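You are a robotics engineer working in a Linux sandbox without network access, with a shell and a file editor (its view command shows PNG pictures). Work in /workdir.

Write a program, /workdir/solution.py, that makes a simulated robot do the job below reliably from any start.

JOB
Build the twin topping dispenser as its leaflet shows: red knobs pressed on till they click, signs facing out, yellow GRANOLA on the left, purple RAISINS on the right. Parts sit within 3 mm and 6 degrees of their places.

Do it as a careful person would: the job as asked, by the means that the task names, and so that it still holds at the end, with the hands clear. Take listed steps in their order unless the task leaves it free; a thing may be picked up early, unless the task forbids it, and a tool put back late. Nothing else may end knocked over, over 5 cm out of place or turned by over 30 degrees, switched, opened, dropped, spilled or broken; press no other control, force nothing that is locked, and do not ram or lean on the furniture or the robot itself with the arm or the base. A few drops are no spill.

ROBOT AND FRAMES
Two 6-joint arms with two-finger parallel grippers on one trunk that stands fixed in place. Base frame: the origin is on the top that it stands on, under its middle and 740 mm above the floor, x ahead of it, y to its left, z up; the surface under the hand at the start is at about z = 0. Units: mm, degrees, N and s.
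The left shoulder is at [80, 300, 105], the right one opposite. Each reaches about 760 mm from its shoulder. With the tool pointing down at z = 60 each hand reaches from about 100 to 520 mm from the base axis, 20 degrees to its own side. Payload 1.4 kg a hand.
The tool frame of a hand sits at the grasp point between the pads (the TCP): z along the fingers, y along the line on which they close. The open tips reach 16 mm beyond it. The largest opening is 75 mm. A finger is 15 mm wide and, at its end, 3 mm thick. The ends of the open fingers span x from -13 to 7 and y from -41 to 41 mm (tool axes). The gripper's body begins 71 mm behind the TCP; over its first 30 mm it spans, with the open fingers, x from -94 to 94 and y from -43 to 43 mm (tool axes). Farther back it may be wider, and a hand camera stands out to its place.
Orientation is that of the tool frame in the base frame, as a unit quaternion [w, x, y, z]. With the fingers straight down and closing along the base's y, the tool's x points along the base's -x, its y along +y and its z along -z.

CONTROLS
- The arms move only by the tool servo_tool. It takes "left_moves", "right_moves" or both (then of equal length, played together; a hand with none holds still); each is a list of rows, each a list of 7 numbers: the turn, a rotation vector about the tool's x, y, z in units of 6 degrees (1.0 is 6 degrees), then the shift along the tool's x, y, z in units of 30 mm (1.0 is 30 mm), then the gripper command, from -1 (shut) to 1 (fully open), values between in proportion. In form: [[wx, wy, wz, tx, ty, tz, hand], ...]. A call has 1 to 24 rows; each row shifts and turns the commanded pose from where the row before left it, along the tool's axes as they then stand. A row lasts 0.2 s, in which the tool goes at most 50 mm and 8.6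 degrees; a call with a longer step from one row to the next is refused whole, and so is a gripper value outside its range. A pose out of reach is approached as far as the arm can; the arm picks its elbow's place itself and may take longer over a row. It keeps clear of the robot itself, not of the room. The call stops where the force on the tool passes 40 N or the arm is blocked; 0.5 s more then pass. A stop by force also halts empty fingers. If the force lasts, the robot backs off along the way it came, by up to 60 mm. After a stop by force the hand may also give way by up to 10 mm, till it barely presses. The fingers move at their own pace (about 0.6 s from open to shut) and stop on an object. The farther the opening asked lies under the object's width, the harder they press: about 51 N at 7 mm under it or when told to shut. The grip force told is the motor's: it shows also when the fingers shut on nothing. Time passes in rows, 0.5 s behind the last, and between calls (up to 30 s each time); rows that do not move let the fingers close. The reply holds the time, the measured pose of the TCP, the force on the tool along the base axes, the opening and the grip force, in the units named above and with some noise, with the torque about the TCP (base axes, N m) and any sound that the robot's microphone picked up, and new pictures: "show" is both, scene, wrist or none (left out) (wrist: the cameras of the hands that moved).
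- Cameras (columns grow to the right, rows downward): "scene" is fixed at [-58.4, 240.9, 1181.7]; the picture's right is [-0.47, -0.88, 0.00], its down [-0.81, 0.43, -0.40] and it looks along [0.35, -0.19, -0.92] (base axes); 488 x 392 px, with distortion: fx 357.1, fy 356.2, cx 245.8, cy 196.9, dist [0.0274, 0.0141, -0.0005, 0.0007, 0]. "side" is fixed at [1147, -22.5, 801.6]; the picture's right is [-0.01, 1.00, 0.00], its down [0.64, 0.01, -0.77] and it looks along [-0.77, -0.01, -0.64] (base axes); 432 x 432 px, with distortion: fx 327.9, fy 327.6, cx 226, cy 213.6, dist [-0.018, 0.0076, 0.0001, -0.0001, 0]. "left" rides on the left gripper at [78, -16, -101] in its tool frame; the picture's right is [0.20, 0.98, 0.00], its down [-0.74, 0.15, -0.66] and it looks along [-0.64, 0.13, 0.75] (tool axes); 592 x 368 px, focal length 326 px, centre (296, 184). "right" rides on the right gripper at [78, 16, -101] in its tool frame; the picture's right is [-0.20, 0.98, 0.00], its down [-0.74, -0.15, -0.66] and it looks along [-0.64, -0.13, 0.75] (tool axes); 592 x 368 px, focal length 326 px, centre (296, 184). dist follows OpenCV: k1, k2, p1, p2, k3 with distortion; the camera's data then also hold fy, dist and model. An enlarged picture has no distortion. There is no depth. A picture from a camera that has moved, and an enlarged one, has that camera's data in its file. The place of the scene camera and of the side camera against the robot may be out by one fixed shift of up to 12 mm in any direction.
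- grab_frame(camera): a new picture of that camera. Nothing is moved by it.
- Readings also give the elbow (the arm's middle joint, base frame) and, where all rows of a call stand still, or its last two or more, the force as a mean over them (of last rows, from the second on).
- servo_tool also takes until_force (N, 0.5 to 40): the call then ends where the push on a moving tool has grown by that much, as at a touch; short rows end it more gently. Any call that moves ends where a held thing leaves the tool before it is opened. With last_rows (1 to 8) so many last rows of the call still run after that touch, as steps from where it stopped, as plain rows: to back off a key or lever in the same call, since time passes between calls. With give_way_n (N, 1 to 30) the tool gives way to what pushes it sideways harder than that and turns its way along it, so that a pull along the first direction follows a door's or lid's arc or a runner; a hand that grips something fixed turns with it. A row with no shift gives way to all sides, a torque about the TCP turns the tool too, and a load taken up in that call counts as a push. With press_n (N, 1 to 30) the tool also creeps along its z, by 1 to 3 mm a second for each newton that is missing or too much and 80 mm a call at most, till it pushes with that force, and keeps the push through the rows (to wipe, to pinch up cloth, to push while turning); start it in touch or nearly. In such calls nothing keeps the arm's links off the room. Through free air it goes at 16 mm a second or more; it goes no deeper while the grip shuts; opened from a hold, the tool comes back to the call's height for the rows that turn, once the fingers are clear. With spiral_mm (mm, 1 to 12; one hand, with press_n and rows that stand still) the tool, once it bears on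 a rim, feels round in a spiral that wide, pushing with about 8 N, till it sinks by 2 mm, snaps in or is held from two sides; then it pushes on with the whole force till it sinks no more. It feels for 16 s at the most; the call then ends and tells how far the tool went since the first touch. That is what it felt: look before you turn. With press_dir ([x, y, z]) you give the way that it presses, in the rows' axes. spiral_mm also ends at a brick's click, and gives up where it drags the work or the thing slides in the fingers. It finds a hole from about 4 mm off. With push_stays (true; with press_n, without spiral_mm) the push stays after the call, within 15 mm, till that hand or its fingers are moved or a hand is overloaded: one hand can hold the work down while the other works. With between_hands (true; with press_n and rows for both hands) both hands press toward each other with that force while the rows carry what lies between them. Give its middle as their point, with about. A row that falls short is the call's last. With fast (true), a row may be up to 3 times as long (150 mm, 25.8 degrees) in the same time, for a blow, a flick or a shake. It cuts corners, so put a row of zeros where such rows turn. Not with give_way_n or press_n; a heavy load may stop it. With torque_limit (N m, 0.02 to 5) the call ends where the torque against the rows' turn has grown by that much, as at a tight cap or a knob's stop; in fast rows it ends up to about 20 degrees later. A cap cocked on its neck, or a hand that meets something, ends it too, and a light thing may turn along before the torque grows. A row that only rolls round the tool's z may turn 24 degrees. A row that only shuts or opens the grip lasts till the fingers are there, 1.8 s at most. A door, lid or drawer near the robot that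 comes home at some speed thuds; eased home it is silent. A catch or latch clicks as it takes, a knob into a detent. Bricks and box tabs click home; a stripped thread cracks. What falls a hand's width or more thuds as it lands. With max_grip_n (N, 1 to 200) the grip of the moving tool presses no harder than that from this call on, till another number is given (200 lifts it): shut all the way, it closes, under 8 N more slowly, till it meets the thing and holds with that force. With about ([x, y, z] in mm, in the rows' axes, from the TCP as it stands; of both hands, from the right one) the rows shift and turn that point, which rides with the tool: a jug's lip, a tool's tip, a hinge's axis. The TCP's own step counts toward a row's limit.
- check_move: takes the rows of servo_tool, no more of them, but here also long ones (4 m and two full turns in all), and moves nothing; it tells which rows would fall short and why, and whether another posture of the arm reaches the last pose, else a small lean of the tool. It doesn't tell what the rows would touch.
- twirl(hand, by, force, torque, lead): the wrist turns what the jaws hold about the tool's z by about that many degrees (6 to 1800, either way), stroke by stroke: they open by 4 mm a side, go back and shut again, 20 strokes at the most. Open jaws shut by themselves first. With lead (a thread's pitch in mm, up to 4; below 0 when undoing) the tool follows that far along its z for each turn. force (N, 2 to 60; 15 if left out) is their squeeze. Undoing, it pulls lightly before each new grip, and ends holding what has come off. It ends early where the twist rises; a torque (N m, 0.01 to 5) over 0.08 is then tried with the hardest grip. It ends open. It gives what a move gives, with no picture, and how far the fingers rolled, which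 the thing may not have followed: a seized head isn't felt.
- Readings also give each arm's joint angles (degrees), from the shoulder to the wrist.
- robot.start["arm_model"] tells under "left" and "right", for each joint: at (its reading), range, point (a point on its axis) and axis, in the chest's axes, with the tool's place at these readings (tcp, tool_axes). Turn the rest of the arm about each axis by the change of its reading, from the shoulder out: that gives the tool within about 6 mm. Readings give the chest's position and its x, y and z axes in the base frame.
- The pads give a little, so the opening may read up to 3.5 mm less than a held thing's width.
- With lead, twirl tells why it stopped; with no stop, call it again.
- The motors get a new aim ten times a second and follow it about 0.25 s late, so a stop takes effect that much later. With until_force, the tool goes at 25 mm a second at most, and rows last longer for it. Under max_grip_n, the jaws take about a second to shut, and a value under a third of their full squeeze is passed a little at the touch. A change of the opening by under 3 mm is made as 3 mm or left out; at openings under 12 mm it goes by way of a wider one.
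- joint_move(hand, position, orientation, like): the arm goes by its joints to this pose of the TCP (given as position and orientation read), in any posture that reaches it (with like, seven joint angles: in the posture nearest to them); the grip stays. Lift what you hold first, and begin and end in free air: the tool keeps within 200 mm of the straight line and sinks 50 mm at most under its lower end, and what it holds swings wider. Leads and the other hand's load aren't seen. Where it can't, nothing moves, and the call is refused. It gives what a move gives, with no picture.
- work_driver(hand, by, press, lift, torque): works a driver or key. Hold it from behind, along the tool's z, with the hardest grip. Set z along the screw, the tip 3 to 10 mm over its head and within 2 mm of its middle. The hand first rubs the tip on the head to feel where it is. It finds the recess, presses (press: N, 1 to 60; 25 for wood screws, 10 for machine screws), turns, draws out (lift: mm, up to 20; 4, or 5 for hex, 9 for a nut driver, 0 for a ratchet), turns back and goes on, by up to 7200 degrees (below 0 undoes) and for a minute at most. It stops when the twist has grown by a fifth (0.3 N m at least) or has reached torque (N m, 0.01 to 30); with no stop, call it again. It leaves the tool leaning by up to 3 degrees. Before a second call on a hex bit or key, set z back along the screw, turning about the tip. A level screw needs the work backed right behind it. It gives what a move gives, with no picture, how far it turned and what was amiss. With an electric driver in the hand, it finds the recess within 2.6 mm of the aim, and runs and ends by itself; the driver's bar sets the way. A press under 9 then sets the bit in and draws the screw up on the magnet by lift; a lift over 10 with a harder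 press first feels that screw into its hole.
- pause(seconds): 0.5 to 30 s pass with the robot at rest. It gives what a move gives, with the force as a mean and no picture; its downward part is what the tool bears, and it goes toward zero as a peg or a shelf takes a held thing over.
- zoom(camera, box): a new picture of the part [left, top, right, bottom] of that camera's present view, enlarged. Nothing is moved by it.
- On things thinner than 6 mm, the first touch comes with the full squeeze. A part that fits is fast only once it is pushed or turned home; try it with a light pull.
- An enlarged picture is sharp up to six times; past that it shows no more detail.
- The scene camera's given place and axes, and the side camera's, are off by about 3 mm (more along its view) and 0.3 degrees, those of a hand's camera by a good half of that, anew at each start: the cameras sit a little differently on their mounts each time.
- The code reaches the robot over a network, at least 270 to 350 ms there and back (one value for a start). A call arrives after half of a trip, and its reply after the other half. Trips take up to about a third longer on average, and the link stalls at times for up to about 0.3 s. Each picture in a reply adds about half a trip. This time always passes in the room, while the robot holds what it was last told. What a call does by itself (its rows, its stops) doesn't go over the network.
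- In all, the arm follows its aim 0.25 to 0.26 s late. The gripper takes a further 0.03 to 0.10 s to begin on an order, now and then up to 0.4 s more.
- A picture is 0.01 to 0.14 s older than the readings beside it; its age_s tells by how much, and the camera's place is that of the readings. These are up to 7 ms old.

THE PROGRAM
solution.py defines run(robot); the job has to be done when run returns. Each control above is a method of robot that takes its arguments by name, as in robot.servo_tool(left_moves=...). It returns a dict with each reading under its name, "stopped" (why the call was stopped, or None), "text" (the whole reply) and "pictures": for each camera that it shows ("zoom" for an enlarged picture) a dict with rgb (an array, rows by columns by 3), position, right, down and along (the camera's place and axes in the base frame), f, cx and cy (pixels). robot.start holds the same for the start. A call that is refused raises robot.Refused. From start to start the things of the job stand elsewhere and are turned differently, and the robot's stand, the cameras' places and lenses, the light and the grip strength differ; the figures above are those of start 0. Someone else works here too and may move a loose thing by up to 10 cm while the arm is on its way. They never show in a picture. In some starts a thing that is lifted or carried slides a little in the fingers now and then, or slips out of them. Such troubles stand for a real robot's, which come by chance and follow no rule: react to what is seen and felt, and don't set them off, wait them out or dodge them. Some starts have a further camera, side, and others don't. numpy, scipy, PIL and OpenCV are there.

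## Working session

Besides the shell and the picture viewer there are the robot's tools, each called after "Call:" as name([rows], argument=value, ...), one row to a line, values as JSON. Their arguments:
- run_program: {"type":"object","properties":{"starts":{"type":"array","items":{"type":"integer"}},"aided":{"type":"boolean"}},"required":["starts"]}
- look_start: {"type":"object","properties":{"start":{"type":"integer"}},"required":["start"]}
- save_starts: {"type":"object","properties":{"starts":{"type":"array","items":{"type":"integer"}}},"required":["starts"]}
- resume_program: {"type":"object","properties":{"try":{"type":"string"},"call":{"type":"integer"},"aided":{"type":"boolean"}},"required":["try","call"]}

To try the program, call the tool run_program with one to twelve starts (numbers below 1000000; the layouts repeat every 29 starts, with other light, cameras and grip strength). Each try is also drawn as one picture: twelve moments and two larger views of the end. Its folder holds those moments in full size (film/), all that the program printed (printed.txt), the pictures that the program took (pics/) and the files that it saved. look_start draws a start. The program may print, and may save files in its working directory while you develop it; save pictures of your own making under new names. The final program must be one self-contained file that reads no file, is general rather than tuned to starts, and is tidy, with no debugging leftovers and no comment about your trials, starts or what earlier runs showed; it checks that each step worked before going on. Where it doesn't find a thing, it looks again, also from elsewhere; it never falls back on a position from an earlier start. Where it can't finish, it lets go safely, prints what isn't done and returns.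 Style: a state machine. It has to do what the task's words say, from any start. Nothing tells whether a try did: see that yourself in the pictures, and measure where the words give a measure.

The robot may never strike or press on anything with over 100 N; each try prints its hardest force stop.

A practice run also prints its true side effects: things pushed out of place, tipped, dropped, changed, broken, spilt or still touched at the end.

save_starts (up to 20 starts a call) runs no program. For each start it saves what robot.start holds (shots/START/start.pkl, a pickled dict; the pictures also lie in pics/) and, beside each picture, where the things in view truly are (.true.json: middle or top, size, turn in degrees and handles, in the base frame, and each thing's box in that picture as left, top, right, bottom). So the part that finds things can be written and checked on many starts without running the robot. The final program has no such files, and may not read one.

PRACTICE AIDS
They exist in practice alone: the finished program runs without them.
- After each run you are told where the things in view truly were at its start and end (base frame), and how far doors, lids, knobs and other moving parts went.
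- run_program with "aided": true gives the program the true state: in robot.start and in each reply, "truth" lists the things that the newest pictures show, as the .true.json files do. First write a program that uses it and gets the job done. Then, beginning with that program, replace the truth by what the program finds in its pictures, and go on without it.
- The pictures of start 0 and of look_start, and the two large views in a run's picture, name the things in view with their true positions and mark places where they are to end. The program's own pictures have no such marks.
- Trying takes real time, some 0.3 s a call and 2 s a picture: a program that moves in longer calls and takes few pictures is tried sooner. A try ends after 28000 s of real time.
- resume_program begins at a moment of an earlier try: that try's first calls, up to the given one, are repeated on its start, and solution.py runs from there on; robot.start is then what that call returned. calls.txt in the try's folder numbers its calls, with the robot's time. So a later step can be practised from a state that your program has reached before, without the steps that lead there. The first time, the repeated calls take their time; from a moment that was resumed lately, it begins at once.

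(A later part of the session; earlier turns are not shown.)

```bash
cd /workdir && cat src/j_job.py
```

```text
# ---------------------------------------------------------------- the job

ASIDE = np.array([135.0, 12, 35, 10, 0, 0])
HOME = np.array([60.0, -15, 68, 55, 0, 0])
CRAMPED, PATIENCE, MISHAPS = 14.0, 160, 16
LETTERED, BLOCKED = 2.2, 7.0
WALLWARD = 2.5 * Y
SWAY = 7 * turns(Z, 8)[:, :2, 0]
PROBES = ((0, 0), (0, 0), (1.1, 0.6), (-1.1, -0.6), (-1.1, 1.1), (1.1, -1.1), (2, 0), (-2, 0), (0, 2), (0, -2))


def outward(arm, q):
    return q * (SIDE[arm.name], 1, 1, 1, 1, 1)


class Job:
    """The state machine: each state does one step, checks it and gives the state that comes next."""

    def __init__(self, robot):
        self.rig = Rig(robot)
        self.bench = Bench(self.rig)
        self.sight = Sight(self.bench)
        self.arms = list(self.rig.arms.values())
        self.state, self.move, self.station, self.hold = self.wake, None, None, None
        self.calibrated, self.stage, self.probes, self.most, self.idle, self.mishaps, self.fumbles = False, 0, 0, 0, 0, 0, 0
        self.blind_spots, self.reviews, self.presses, self.weight, self.misreads, self.snaps = [], 0, 0, 0, 0, np.inf

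    def step(self):
        placed = sum(t.station is not None for t in self.bench.things) if self.state == self.choose else 0
        if placed > self.most:
            self.most, self.idle, self.mishaps, self.bench.taboo = placed, 0, 0, []
        self.idle += 1
        if self.idle > PATIENCE or self.mishaps > MISHAPS:
            self.state = self.give_up
        if self.snapped and self.state != self.recover:
            self.state = self.leave_knob
        try:
            self.state = self.state()
        except Exception as setback:
            self.note(setback)
            self.state = self.recover

    def note(self, setback):
        print(f"{self.state.__name__}: {setback}")
        self.trouble, self.mishaps, self.fumbles = setback, self.mishaps + 1, self.fumbles + 1
        if not isinstance(setback, Lost) and self.state in (self.approach, self.grasp, self.carry, self.set_down, self.line_up,
                                                            self.insert, self.withdraw, self.shove):
            self.bench.taboo.append((self.move.arm, self.move.arm.goal))

    @property
    def carrier(self):
        return next((arm for arm in self.arms if arm.load is not None), None)

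    @property
    def snapped(self):
        return bool(self.carrier) and self.carrier.load.kind.name == "knob" and self.rig.snaps > self.snaps

    # -------- ways of moving

    def other(self, arm):
        return self.rig.arms[OTHER[arm.name]]

    def make_way(self, arm, postures):
        """Send the other arm home if it stands where this one has to go."""
        other = self.other(arm)
        balls = arm.balls(np.array(postures), WIDEST).reshape(-1, 4)
        for retreat in (HOME, ASIDE):
            if ball_gaps(balls, other.balls(other.q, other.gap)).min() < 55:
                self.travel(other, outward(other, retreat))

    def set_opening(self, arm, opening):
        """Have the fingers go to an opening with the next move, leaving a tight spot first."""
        before, room = arm.opening, ROOMY
        for arm.opening in np.linspace(before, opening, 5)[1:]:
            room = min(room, self.bench.room(arm, arm.goal[None])[0])
        if opening != before and room < 8:
            arm.opening = before
            self.travel(arm, lifted(arm.goal, VIA_POSTURES[1], 1))
        arm.opening = float(opening)

    def route(self, arm, goal):
        try:
            return self.bench.route(arm, goal)
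        except Setback:
            other = self.other(arm)
            self.rig.move({other: self.bench.route(other, outward(other, HOME))})
            return self.bench.route(arm, goal)

    def travel(self, arm, goal):
        self.rig.move({arm: self.route(arm, goal)})

    def posture(self, arm, tool):
        q = arm.solve(tool)
        if leeway(q) < 0:
            raise Setback(f"the {arm.name} arm doesn't reach")
        return q

    def arrive(self, arm, tool, check):
        """Travel to a pose, stopping a hand's width short of it to check that nothing has moved."""
        path = np.vstack([arm.goal, paced(arm, [arm.goal, *self.route(arm, self.posture(arm, tool))], 10)])
        left = np.linalg.norm(arm.frames(path)[:, 6, :3, 3] - tool[:3, 3], axis=1)
        stop = max(np.flatnonzero(left > 110), default=0)
        if stop:
            self.rig.move({arm: path[1:stop + 1]})
            self.rig.settle(arm, 3, 1)
        before = {t: t.pose for t in self.bench.things if t is not arm.load}
        check()
        if any(apart(pose, t.pose)[0] > 8 or apart(pose, t.pose)[1] > 10 for t, pose in before.items()):
            return False
        self.rig.move({arm: path[stop + 1:]}, 18)
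        return True

    def watch(self, arm, postures, points):
        """Let the other arm look at the points from across this arm's own line of sight."""
        other = self.other(arm)
        own_line = unit((arm.frames(postures[-1])[6] @ arm.camera.local)[:3, 3] - points.mean(0))
        q = self.bench.vantage(other, points, 220, 720,
                               lambda lines: -2 * (lines @ own_line) ** 2 - 1.5 * np.abs(lines[:, 2] - 0.35), postures)[1]
        if norm(q - other.goal) > 0.1:
            self.travel(other, q)
        self.make_way(arm, postures)

    def face(self, points, near, far, liking):
        """Bring the camera of whichever free arm does it best before the points. Gives that arm."""
        options = [(*self.bench.vantage(arm, points, near, far, liking), arm) for arm in self.arms if arm.load is None]
        cost, q, arm = min(options, key=lambda option: option[0])
        if np.isfinite(cost):
            self.set_opening(arm, WIDEST)
            self.travel(arm, q)
        return arm

    # -------- finding the parts

    def wake(self):
        self.rig.move({arm: [lifted(arm.q, VIA_POSTURES[0], 1), outward(arm, HOME), outward(arm, ASIDE)] for arm in self.arms})
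        return self.survey

    def survey(self):
        """With the arms out of the way, find the things that are new or no longer where they were."""
        for arm in self.arms:
            goal = outward(arm, ASIDE if arm.load is None else HOME)
            if norm(arm.goal - goal) > 1:
                self.travel(arm, goal)
        points = table_points(40)
        view = self.sight.overview = self.rig.panorama("scene", np.vstack([points, points[points[:, 0] > 500] + 260 * Z]), 0.8)
        if self.bench.things:
            fit = self.sight.follow_stand(self.sight.fit([view]))
            fit.undo()
            for thing in fit.things[:]:
                least = 0.3 if thing.kind.holds or thing.kind.name == "stand" else PRESENT
                if thing.parent is None and fit.seen[thing] > 12 and fit.support[thing] < least * thing.kind.clarity:
                    self.sight.forget(thing)
        self.sight.find(view)
        self.sight.fit([view]).accept()
        self.sight.chart()
        hidden = points[~view.shows(points + 15 * Z) & (ball_gaps(np.c_[points, np.full(len(points), 25)], FURNITURE) > 0)]
        near = hidden[np.argsort(np.linalg.norm(hidden - (250, 0, 0), axis=1))]
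        self.blind_spots = [t.middle * (1, 1, 0) for t in self.bench.lost] + list(near[:len(near) // 2]) + list(table_points(230))
        if self.carrier and not self.carrier.load.carried:
            self.carrier.load = None
        if not self.calibrated:
            return self.calibrate
        if self.carrier:
            return self.carry if self.carrier.load in self.bench.things and self.fumbles < 3 else self.lay_aside
        return self.choose

    def search(self):
        """Look for what is missing from close by: where it was, where the scene camera is blind, and then all over."""
        if not self.blind_spots:
            raise Setback(f"no {' and no '.join(self.sight.missing())} is to be seen")
        spot = self.blind_spots.pop(0)
        arm = self.face(spot + 45 * COMPASS + 15 * Z, 260, 480, lambda lines: 2 * lines[:, 2])
        view = self.rig.view(arm.name)
        self.sight.accept(self.sight.fit([view]))
        self.sight.find(view)
        self.sight.chart()
        spots = np.reshape(self.blind_spots, (-1, 3))
        seen = [k for k in unhidden(view, spots + 15 * Z, self.sight.hiders()) if norm(spots[k] - spot) < 130]
        self.blind_spots = list(np.delete(spots, seen, 0))
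        return self.choose

    def confirm(self):
        """Look from close by at a thing that so far was only seen from afar."""
        thing = next(t for t in self.bench.things if not t.proven)
        if thing.station is not None:
            return self.examine(thing, np.zeros(3))
        arm = self.face(apply(thing.pose, thing.shape.skin), 150 + thing.shape.radius, 320 + 2 * thing.shape.radius,
                        lambda lines: -2 * np.abs(lines[:, 2] - 0.7))
        if thing.fell:
            self.sight.reconsider(self.rig.view(arm.name), thing)
        self.sight.look(thing, arm)
        if not self.sight.convinces(thing):
            raise Lost(thing)
        thing.proven = True
        return self.choose

    def read_signs(self):
        """Tell the lettered face of each sign from the plain one."""
        sign = next(t for t in self.bench.things if t.unread)
        face = apply(sign.pose, np.array([(x, y, z) for x in (-18, 0, 18) for y in (-3, 3) for z in (16, 30)], float))
        arm = self.face(face, 130, 360, lambda lines: 8 * np.minimum(np.abs(lines @ sign.pose[:3, 1]), 0.65))
        self.sight.look(sign, arm)
        side, streaks = self.sight.lettering(arm.name, sign)
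        if streaks is None:
            self.misreads += 1
            if self.misreads < 4:
                return self.choose
            print(f"the {sign.kind.name} sign can't be read; its face toward the robot is taken for the front")
            side, streaks = -np.sign(sign.pose[:3, 1] @ (X - Z)), np.inf
        if (streaks > LETTERED) == (side > 0):
            sign.pose = sign.pose @ HALF_TURN
        sign.unread, self.misreads = False, 0
        return self.choose

    def calibrate(self):
        """Each arm learns where its hand truly is by looking at the things from postures that differ widely."""
        for arm in self.arms:
            near = sorted(self.bench.things, key=lambda t: norm(t.middle - arm.shoulder[:3, 3] - 250 * X))[:8]
            point, done = np.mean([t.middle for t in near], axis=0), []
            postures, eyes = self.bench.viewpoints(arm, point, 300, 600)
            postures = postures[(eyes[:, 2] > 230) & (np.abs(postures[:, 0]) < 100)][:400]
            postures = postures[(self.bench.room(arm, postures) > 35) & (arm.balls(postures, WIDEST)[:, :-LINK_COUNT, 2].min(1) > 150)]
            for _ in range(8):
                spread = [np.linalg.norm(postures - q, axis=1) for q in done] or [-np.linalg.norm(postures - lifted(postures, VIA_POSTURES[0], 1) * (1, 1, 1, 1, 0, 0), axis=1)]
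                best = np.argmax(np.min(spread, axis=0))
                self.travel(arm, postures[best])
                view = self.rig.view(arm.name)
                fit = self.sight.fit([view])
                if sum(fit.support[t] * fit.seen[t] for t in fit.things) > 0.3 * sum(fit.seen.values()) + 20:
                    self.sight.accept(fit)
                    done.append(postures[best])
                    for thing in [t for t in fit.things if fit.seen[t] > 15]:
                        self.sight.audit([view], thing)
                    self.sight.find(view)
                else:
                    fit.undo()
                postures = np.delete(postures, best, 0)
                if len(done) == 4:
                    break
            self.travel(arm, outward(arm, HOME))
        for camera in self.rig.fixed:
            view = self.rig.view(camera, self.sight.middles() + 60 * Z)
            self.sight.fit([view]).accept()
        self.sight.chart()
        self.calibrated = True
        return self.choose

    # -------- bringing a part

    def open_seats(self):
        """The kinds and stations of the first step that isn't done."""
        for step in STEPS:
            seats = [(name, k) for k, name in enumerate(step) if not any(t.station == k for t in self.bench.all(name))]
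            if seats:
                return seats
        return []

    def choose(self):
        self.bench.busy, self.fumbles = np.zeros((0, 3)), 0
        for thing in self.bench.things if self.bench.all("stand") else []:
            if thing.station is not None and thing.kind.name in ("pan", *BASES) and not self.sits(thing):
                return self.plan_shove(thing) if thing.kind.name == "pan" else self.examine(thing, np.zeros(3))
        seats = self.open_seats()
        if not seats and "stand" not in self.sight.missing():
            return self.review
        needed = {"stand", *(name for name, _ in seats)} if not self.blind_spots else {*STOCK} - {"leaflet", "rack"}
        if needed & {*self.sight.missing()}:
            return self.search
        if not all(t.proven for t in self.bench.things):
            return self.confirm
        if seats[0][0] in SIGNS and any(t.unread for t in self.bench.things):
            return self.read_signs
        rescue = seats == [("hopper", 0), ("hopper", 1)] and plan_rescue(self.bench)
        if rescue:
            self.move, self.station = rescue, None
            return self.approach if self.permitted(taking=True) else self.choose
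        moves = {(thing, station): plan_move(self.bench, thing, station)
                 for name, station in seats for thing in self.bench.all(name) if thing.station is None}

        def total(pair, foresee=False):
            """The cost of this move and of the one that is then left, for which the first part may be in the way."""
            later = [(t, s) for t, s in moves if t is not pair[0] and s != pair[1]]
            with self.bench.supposing(*pair):
                costs = [(plan_move(self.bench, *other) if foresee else moves[other]).cost for other in later]
            return min(moves[pair].cost, 999) + 0.99 * min(costs + [99]) - 0.5 * pair[0].relays * (len(moves) > 1)

        totals = {}
        for pair in sorted(moves, key=total):
            if total(pair) < min(totals.values(), default=np.inf) - 2:
                totals[pair] = total(pair, foresee=True)
        thing, self.station = min(totals, key=totals.get)
        self.move = moves[thing, self.station]
        return self.begin(lambda: plan_move(self.bench, thing, self.station), self.approach, self.choose)

    def begin(self, plan, onward, again):
        """Go on with the planned move, or first with one that makes room for it."""
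        thing = self.move.thing
        if self.move.cost > CRAMPED:
            clearing = plan_clearing(self.bench, plan, self.move.cost, thing, self.station)
            if clearing:
                self.move, self.station, onward = clearing, None, self.approach
        if not np.isfinite(self.move.cost) and thing.parent is self.bench.stand:
< truncated lines 305-409 >
...ve.arm, self.move.thing, self.move.target.out
        arm.load, thing.station, self.snaps = None, self.move.target.station, np.inf
        thing.ride_on(parent, pose)
        self.sight.unsettle(thing)
        self.rig.grip(arm, spare(self.move.width, True))
        tool = arm.frames(arm.goal)[6]
        self.rig.line(arm, moved(tool, STAND_OFF * backward(tool, out)))

    def set_down(self):
        arm, thing = self.move.arm, self.move.thing
        self.rig.settle(arm, 1.5, 2)
        self.check_load()
        self.rig.line(arm, self.tool_at(np.zeros(3)))
        self.rig.settle(arm, 1.0, 1)
        pose = self.place(np.zeros(3))
        thing.relays, thing.tumbled = thing.relays + 1, thing.tumbled and pose[2, 2] < 0.9
        self.let_go(None, moved(pose, (thing.pose - pose)[:3, 3] * (1, 1, 0)))
        self.sight.look(thing, arm)
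        return self.choose

    def lose(self, arm):
        thing, arm.load = arm.load, None
        thing.ride_on(None, thing.pose)
        self.sight.forget(thing)

    def lay_aside(self):
        """Put down a part that can't be put in as it is held, and find it anew."""
        arm = self.carrier
        tool = plan_drop(self.bench, arm)
        self.travel(arm, self.posture(arm, moved(tool, STAND_OFF * Z)))
        self.rig.line(arm, tool)
        self.lose(arm)
        self.rig.grip(arm, spare(arm.gap))
        self.rig.line(arm, moved(tool, STAND_OFF * backward(tool)))
        return self.survey

    # -------- putting it in

    def miss(self, offset):
        """How far the leading end of the carried part is off an offset of its way, as a share of its play."""
        thing = self.move.thing
        place = thing.kind.twin(self.place(offset), thing.pose)
        error = apply(thing.pose, thing.kind.lead) - apply(place, thing.kind.lead)
        error = np.abs(error @ self.bench.stand.pose[:3, :3]).max(0)
        return max((error / thing.kind.play).max(), apart(thing.pose, place)[1] / 3)

    def shortfall(self, offset):
        return (self.move.thing.pose - self.place(offset))[:3, 3] @ self.move.target.out

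    def line_up(self):
        """Go to the next point of the way and correct by sight, most closely at the last one before the seat."""
        arm, thing, way = self.move.arm, self.move.thing, self.move.way
        last, offset = self.stage == len(way) - 3, way[self.stage]
        if last:
            offset = offset + self.aside()
        for within in (0.55, 0.65, 0.75, 0.85, 1.0, 1.5) if last else (3, 3, 3, 4):
            self.rig.line(arm, self.tool_at(offset))
            if arm.stray() > BLOCKED and self.stage:
                return self.withdraw
            self.rig.settle(arm, within * min(thing.kind.play), 2)
            self.check_load(afar=True)
            self.check_base()
            if self.miss(offset) < within:
                self.stage += not last
                return self.insert if last else self.line_up
        raise Setback(f"the {thing.kind.name} doesn't come into line")

    def check_base(self, nudged=False):
        """Make sure that the part on which the carried one is to sit is still in its own seat."""
        base = self.bench.base_of(self.move.thing.kind, self.station)
        if base and base.kind.name in BASES and (nudged or not base.proven):
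            base.pose = base.kind.twin(self.bench.seat(base.kind, base.station), base.pose)
            self.sight.unsettle(base)
            self.sight.look(base, self.move.arm, afar=True)
            base.proven = True
            if not nudged and not self.sits(base):
                raise Setback(f"the {base.kind.name} seems out of its seat")

    def aside(self):
        """After a miss, the part is tried a little off the line that the pictures give."""
        u, v = PROBES[self.probes]
        name = self.move.thing.kind.name
        return u * (0.8 if name in SIGNS else 1) * X + v * (Z if name == "knob" else 0.5 * Y if name in SIGNS else Y)

    def insert(self):
        """Go just inside the base part, and on if nothing holds the part back. A sign slides down the hopper's wall."""
        arm, name, way = self.move.arm, self.move.thing.kind.name, self.move.way
        inside = way[-2] + self.aside()
        if name in SIGNS:
            inside = inside + WALLWARD * min(1 + self.probes, 2)
            self.rig.line(arm, self.tool_at(inside + way[-3] - way[-2]), 6)
        self.rig.line(arm, self.tool_at(inside), 6)
        self.rig.settle(arm, 1.2, 1)
        if name in SIGNS:
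            self.check_base(nudged=True)
        elif self.shortfall(inside) > 1.8:
            self.check_load(afar=True)
        if self.shortfall(inside) > 2.8:
            return self.withdraw
        self.rig.line(arm, self.tool_at(way[-1]), 6)
        self.rig.settle(arm, 1.2, 3 if name in ("pan", "knob") else int(name not in SIGNS))
        return self.brace if name == "knob" else self.release

    def brace(self):
        """Hold the stand down with the free hand, if that gets there."""
        arm, other = self.move.arm, self.other(self.move.arm)
        lead = arm.bend(arm.goal, self.move.thing.middle) @ self.bench.stand.pose[:3, :3] @ THRUST
        busy = arm.balls(arm.goal + np.outer((0, 18, 36), lead), arm.gap).reshape(-1, 4)
        self.set_opening(other, 0)
        self.hold, self.weight = None, 0
        for tool, tip, force in itertools.islice(plan_brace(self.bench, other, self.station, busy), 6):
            q = other.solve(tool)
            if not self.rig.allows(other, np.array([q, q - force * other.bend(q, tip)[:, 2]]), 0):
                continue
            try:
                route = self.bench.route(other, self.posture(other, moved(tool, STAND_OFF * Z)))
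            except Setback:
                continue
            self.rig.move({other: route})
            self.rig.settle(other, 2, 1)
            self.sight.look(self.bench.stand, other)
            self.rig.line(other, moved(tool, -2 * Z))
            self.hold = Push(other, tip)
            for share in (0.3, 0.7, 1):
                self.weight = share * force if self.rig.bear(self.hold, -share * force * Z) else self.weight
            break
        return self.press

    def press(self):
        """Push the knob harder and harder, swaying the push, till it snaps. The push slants down, which keeps the
        housing in its seat, and more so if nothing holds the stand; it is flattened where the robot won't go so low."""
        arm, knob, axes = self.move.arm, self.move.thing, self.bench.stand.pose[:3, :3]
        push, start = Push(arm, apply(knob.pose, (6 + 5 * self.presses) * Z)), self.shortfall(np.zeros(3))
        thrusts = [unit(axes @ (THRUST * (1, 1, slant))) for slant in (1.5, 1.2, 1, 0.85)[2 * (self.weight > 10):]]
        sways = [*SWAY / (1 + self.presses) @ [axes[:, 0], cross(axes[:, 0], thrusts[0])], np.zeros(3)]
        with contextlib.suppress(Setback):
            for force in np.arange(6, 43, 2.8):
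                if not any(self.rig.bear(push, force * thrust, sways if force > 18 else ()) for thrust in thrusts) \
                        or self.snapped or norm(arm.force) > 33 + self.presses or self.shortfall(np.zeros(3)) < start - 16:
                    break
        self.rig.relax(push)
        if self.hold:
            self.rig.relax(self.hold)
            self.rig.line(self.hold.arm, moved(self.hold.arm.frames(self.hold.rest)[6], STAND_OFF * Z))
        self.sight.unsettle(self.bench.stand)
        if self.snapped:
            return self.leave_knob
        self.presses += 1
        self.check_load(afar=True)
        if self.presses < 3:
            self.rig.line(arm, self.tool_at(self.move.way[-1]), 6)
            self.rig.settle(arm, 1.2, 3)
            return self.brace
        self.probes = len(PROBES) - 1
        return self.withdraw

    def leave_knob(self):
        """A knob that has snapped is never taken again, for its wheel would come with it."""
        with contextlib.suppress(Setback):
            self.sight.look(self.move.thing, self.move.arm, afar=True)
            self.rig.line(self.move.arm, self.tool_at(np.zeros(3)))
        self.let_go(self.bench.stand, self.place(np.zeros(3)))
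        return self.choose

    def withdraw(self):
        """Take the part back, to try it a little aside."""
        arm, way = self.move.arm, self.move.way
        if self.shortfall(way[self.stage]) > 2 and self.stage:
            self.stage -= 1
        arm.trim = 0.5 * arm.trim
        self.rig.line(arm, self.tool_at(way[self.stage]))
        if self.move.thing.kind.name in SIGNS:
            self.check_base(nudged=True)
        self.probes += 1
        if self.probes == len(PROBES):
            raise Setback(f"the {self.move.thing.kind.name} doesn't go in")
        return self.line_up

    def release(self):
        thing, stand = self.move.thing, self.bench.stand
        place = moved(self.bench.seat(thing.kind, self.station), stand.pose[:3, :3] @ np.minimum(self.move.way[-1], 0))
        self.let_go(stand, thing.kind.twin(place, thing.pose))
        return self.inspect

    def sits(self, thing):
        seat = self.bench.seat(thing.kind, thing.station)
        way, angle = apart(thing.kind.twin(thing.pose, seat), seat)
        return thing.stuck or (way < 7 and angle < 9 if thing.kind.name in SIGNS else way < 2.6 and angle < 4.5)

    def inspect(self):
        """Look whether the part sits; if that isn't plain, look again from another side."""
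        arm, thing = self.move.arm, self.move.thing
        thing.proven = False
        if self.sight.look(thing, arm, afar=True).evidence(thing) < 12 or not self.sits(thing):
            return self.examine(thing, unit(arm.camera.pose[:3, 3] - thing.middle))
        return self.judge(thing)

    def examine(self, thing, own_line):
        arm = self.face(apply(thing.pose, thing.shape.skin), 180, 450,
                        lambda lines: -2 * (lines @ own_line) ** 2 - 1.5 * np.abs(lines[:, 2] - 0.35))
        self.sight.unsettle(thing)
        self.sight.look(thing, arm, afar=True)
        return self.judge(thing)

    def judge(self, thing):
        """A part that doesn't sit is taken up again, but a pan that lies in its rails is pushed home."""
        seat = self.bench.seat(thing.kind, thing.station)
        error = twist(inv(seat) @ thing.kind.twin(thing.pose, seat))
        thing.proven = True
        if not self.sits(thing):
            if thing.kind.name != "pan" or np.abs(error[[0, 1, 2, 3, 5]]).max() > 2.5:
                thing.station = None
        return self.choose

    def shortness(self, pan):
        return -(inv(self.bench.seat(pan.kind, pan.station)) @ pan.pose)[1, 3]

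    def plan_shove(self, pan):
        def plan():
            return plan_push(self.bench, pan, pan.station, self.shortness(pan))

        self.move, self.station = plan(), pan.station
        return self.begin(plan, self.shove, self.choose)

    def shove(self):
        arm, pan, way = self.move.arm, self.move.thing, self.move.way
        tools = self.way_tools(self.move.hold)
        self.make_way(arm, [self.posture(arm, tools[1])])
        self.set_opening(arm, NARROWEST)
        if not self.arrive(arm, tools[0], lambda: self.sight.look(pan, arm)):
            return self.choose
        self.rig.settle(arm, 1.5, 2)
        self.sight.look(pan, arm)
        for offset in (way[1], way[-1] + 3 * Y):
            self.rig.line(arm, self.place(offset) @ self.move.hold, 6)
            self.rig.settle(arm, 1.5, 3)
        pan.pose = self.place(np.zeros(3))
        self.sight.unsettle(pan)
        for offset in (way[1], way[0]):
            self.rig.line(arm, self.place(offset) @ self.move.hold)
        return self.inspect

    # -------- setbacks and the end

    def back_off(self, arm):
        """Stop pressing on whatever holds the arm back, and come away from it: back along the trail, or else upward."""
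        if arm.load is None and arm.gap > arm.opening + 1:
            arm.opening = float(spare(arm.gap))
        trail, tool = np.array([*arm.trail, arm.q]), arm.frames(arm.q)[6]
        places = arm.reading_at(trail)[:, :3, 3]
        nearest = np.argmin(np.linalg.norm(places[:-1] - places[-1], axis=1)) if arm.trail else 0
        back = trail[nearest::-1]
        way = np.cumsum(np.linalg.norm(np.diff(places[nearest::-1], axis=0, prepend=places[-1:]), axis=1))
        free = self.bench.room(arm, back) > 6
        ways = [back[:np.argmax(np.r_[(way > least) & free | (way > 55 + least), True]) + 1] for least in (15, 45)] \
            + [arm.solve(moved(tool, 40 * out)[None]) for out in (Z, backward(tool))] + [[lifted(arm.q, VIA_POSTURES[1], 0.3)]]
        for way in [w for w in ways if np.isfinite(w).all()]:
            arm.goal, arm.trim = arm.q, np.zeros(6)
            try:
                self.rig.grip(arm, arm.opening)
                self.rig.move({arm: way}, CREEP, slack=25)
                break
            except Setback as setback:
                print(f"back_off: {setback}")
        arm.jolted = False

    def recover(self):
        arm, carrier = self.move.arm if self.move else None, self.carrier
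        if carrier and carrier.gap < 1:
            self.lose(carrier)
        elif self.snapped:
            return self.leave_knob
        elif isinstance(self.trouble, Lost):
            self.sight.forget(self.trouble.thing)
        for each in self.arms:
            each.trim = np.zeros(6)
            if each.jolted or each is arm and self.bench.room(each, each.q[None])[0] < 6:
                self.back_off(each)
        return self.survey

    def review(self):
        """Look over the parts that could have been nudged since they were put in."""
        self.reviews += 1
        for station in range(2):
            parts = [t for t in self.bench.things if t.station == station and t.kind.name in ("pan", "hopper", "cover")]
            front = -self.bench.stand.pose[:3, 1]
            arm = self.face(np.vstack([apply(t.pose, t.shape.skin[:12]) for t in parts]), 330, 650,
                            lambda lines: 2 * lines @ unit(front + 0.5 * Z))
            for thing in parts:
                self.sight.look(thing, arm, afar=True)
                if not self.sits(thing) and self.reviews < 3:
                    self.move, self.station = None, station
                    return self.examine(thing, unit(arm.camera.pose[:3, 3] - thing.middle))
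        return self.finish

    def give_up(self):
        seats = self.open_seats()
        print(f"not done: {', '.join(name for name, _ in seats)} and the steps that follow" if seats else "not checked to the end")
        for step in [self.lay_aside] * bool(self.carrier) + [self.finish]:
            try:
                step()
            except Exception as setback:
                self.note(setback)

    def finish(self):
        for arm in self.arms:
            self.travel(arm, outward(arm, HOME))


def run(robot):
    job = Job(robot)
    while job.state:
        job.step()
```

```bash
cd /workdir && sed -n 300,412p src/j_job.py
```

```text
        if self.move.cost > CRAMPED:
            clearing = plan_clearing(self.bench, plan, self.move.cost, thing, self.station)
            if clearing:
                self.move, self.station, onward = clearing, None, self.approach
        if not np.isfinite(self.move.cost) and thing.parent is self.bench.stand:
            print(f"the {thing.kind.name} may not sit well, and no hand gets at it")
            thing.station, thing.stuck = self.station, True
            return again
        if not np.isfinite(self.move.cost):
            thing.proven, thing.fell = False, True
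            raise Setback(f"no hand can bring the {thing.kind.name} to its place")
        return onward if self.permitted(onward == self.approach) else again

    def permitted(self, taking):
        move = self.move
        source = [moved(move.thing.pose, offset) @ move.hold for offset in LIFT[0, [0, -1]]]
        return self.allowed(self.way_tools(move.hold)) and (not taking or self.allowed(source))

    def way_tools(self, hold):
        return [self.place(offset) @ hold for offset in self.move.way]

    def allowed(self, tools):
        """Ask the robot about poses of the hand, and about some around the last; what it refuses is shunned."""
        arm, margin = self.move.arm, max(6 - len(self.bench.taboo) // 2, 0)
        postures = arm.solve(np.array([*tools, *(moved(tools[-1], margin * step) for step in (X, Y, -X, -Y, -Z))]))
        if self.rig.allows(arm, postures[leeway(postures) > -9], spare(self.move.width)):
            return True
        self.bench.taboo.append((arm, postures[len(tools) - 1]))
        return False

    def approach(self):
        arm, thing = self.move.arm, self.move.thing
        tool = thing.pose @ self.move.hold
        self.make_way(arm, [self.posture(arm, tool)])
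        self.set_opening(arm, spare(self.move.width))
        if not self.arrive(arm, moved(tool, STAND_OFF * backward(tool)), lambda: self.sight.look(thing, arm)):
            return self.choose
        self.rig.settle(arm, 2, 1)
        self.sight.look(thing, arm)
        way, angle = apart(tool, thing.pose @ self.move.hold)
        return self.grasp if way < 10 and angle < 10 else self.choose

    def grasp(self):
        arm, thing, hold = self.move.arm, self.move.thing, self.move.hold
        tool = thing.pose @ hold
        self.rig.line(arm, moved(tool, 16 * backward(tool)))
        self.rig.line(arm, tool)
        if arm.lag() > 6:
            raise Setback("the fingers met something")
        self.rig.settle(arm, 1.0, 2)
        self.rig.grip(arm, 0)
        miss = twist(shift(-PAD) @ inv(arm.hand.pose) @ thing.pose @ hold @ shift(PAD)) * (0, 1, 0, 1, 0, 1)
        gap = arm.gap
        if gap < 0.5 or not -4 < gap + 1.5 - self.move.width < 6.5:
            self.rig.grip(arm, spare(max(gap, self.move.width)))
            raise Setback(f"the fingers shut to {gap} mm")
        self.move.width = max(self.move.width, gap + 1.5)
        arm.load, lift = thing, LIFT[0, 0] if thing.parent is None else self.bench.stand.pose[:3, :3] @ thing.kind.ways[0, -3]
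        thing.station, thing.stuck = None, False
        thing.ride_on(arm.hand, arm.hand.pose @ shift(PAD) @ untwist(miss) @ shift(-PAD) @ inv(hold))
        self.sight.unsettle(thing)
        self.rig.line(arm, moved(tool, lift))
        return self.carry

    def check_load(self, afar=False):
        arm = self.carrier
        if abs(arm.gap + 1.5 - self.move.width) > 7:
            raise Lost(arm.load)
        before = arm.load.local
        self.sight.look(arm.load, arm, afar)
        if apart(before, arm.load.local)[1] > 60:
            raise Setback(f"the {arm.load.kind.name} is held the other way round")

    def place(self, offset):
        """Where the carried part is to be at an offset of its way."""
        site = self.move.target
        if site.station is None:
            return moved(site.pose @ self.move.twin, offset)
        return moved(self.bench.seat(site.thing.kind, site.station) @ self.move.twin, self.bench.stand.pose[:3, :3] @ offset)

    def tool_at(self, offset):
        return self.place(offset) @ inv(self.move.thing.local)

    def carry(self):
        arm, thing = self.carrier, self.carrier.load
        self.check_load()
        base = self.bench.base_of(thing.kind, self.station) if thing.kind.base in BASES else None
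        if (thing.kind.name, self.station) not in self.open_seats() or base and not self.sits(base):
            self.station = None
        move = plan_move(self.bench, thing, self.station, arm, self.move.width, self.move.cost + 3)
        if not np.isfinite(move.cost):
            return self.lay_aside
        self.move = move
        if not self.allowed(self.way_tools(inv(thing.local))):
            return self.carry
        self.stage, self.probes, self.presses, self.snaps = 0, 0, 0, self.rig.snaps
        postures, seated = [self.posture(arm, self.tool_at(offset)) for offset in self.move.way[:-2]], self.move.target.station is not None
        if seated:
            self.watch(arm, postures, apply(self.place(self.move.way[-3]), thing.shape.skin))
        else:
            self.make_way(arm, postures)
        way, angle = apart(thing.pose, self.place(self.move.way[-3]))
        if seated and way < 15 and angle < 15:
            self.stage = len(self.move.way) - 3
        elif not self.arrive(arm, self.tool_at(self.move.way[0]), self.check_load):
            return self.carry
        return self.line_up if seated else self.set_down

    def let_go(self, parent, pose):
        arm, thing, out = self.move.arm, self.move.thing, self.move.target.out
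        arm.load, thing.station, self.snaps = None, self.move.target.station, np.inf
        thing.ride_on(parent, pose)
        self.sight.unsettle(thing)
```

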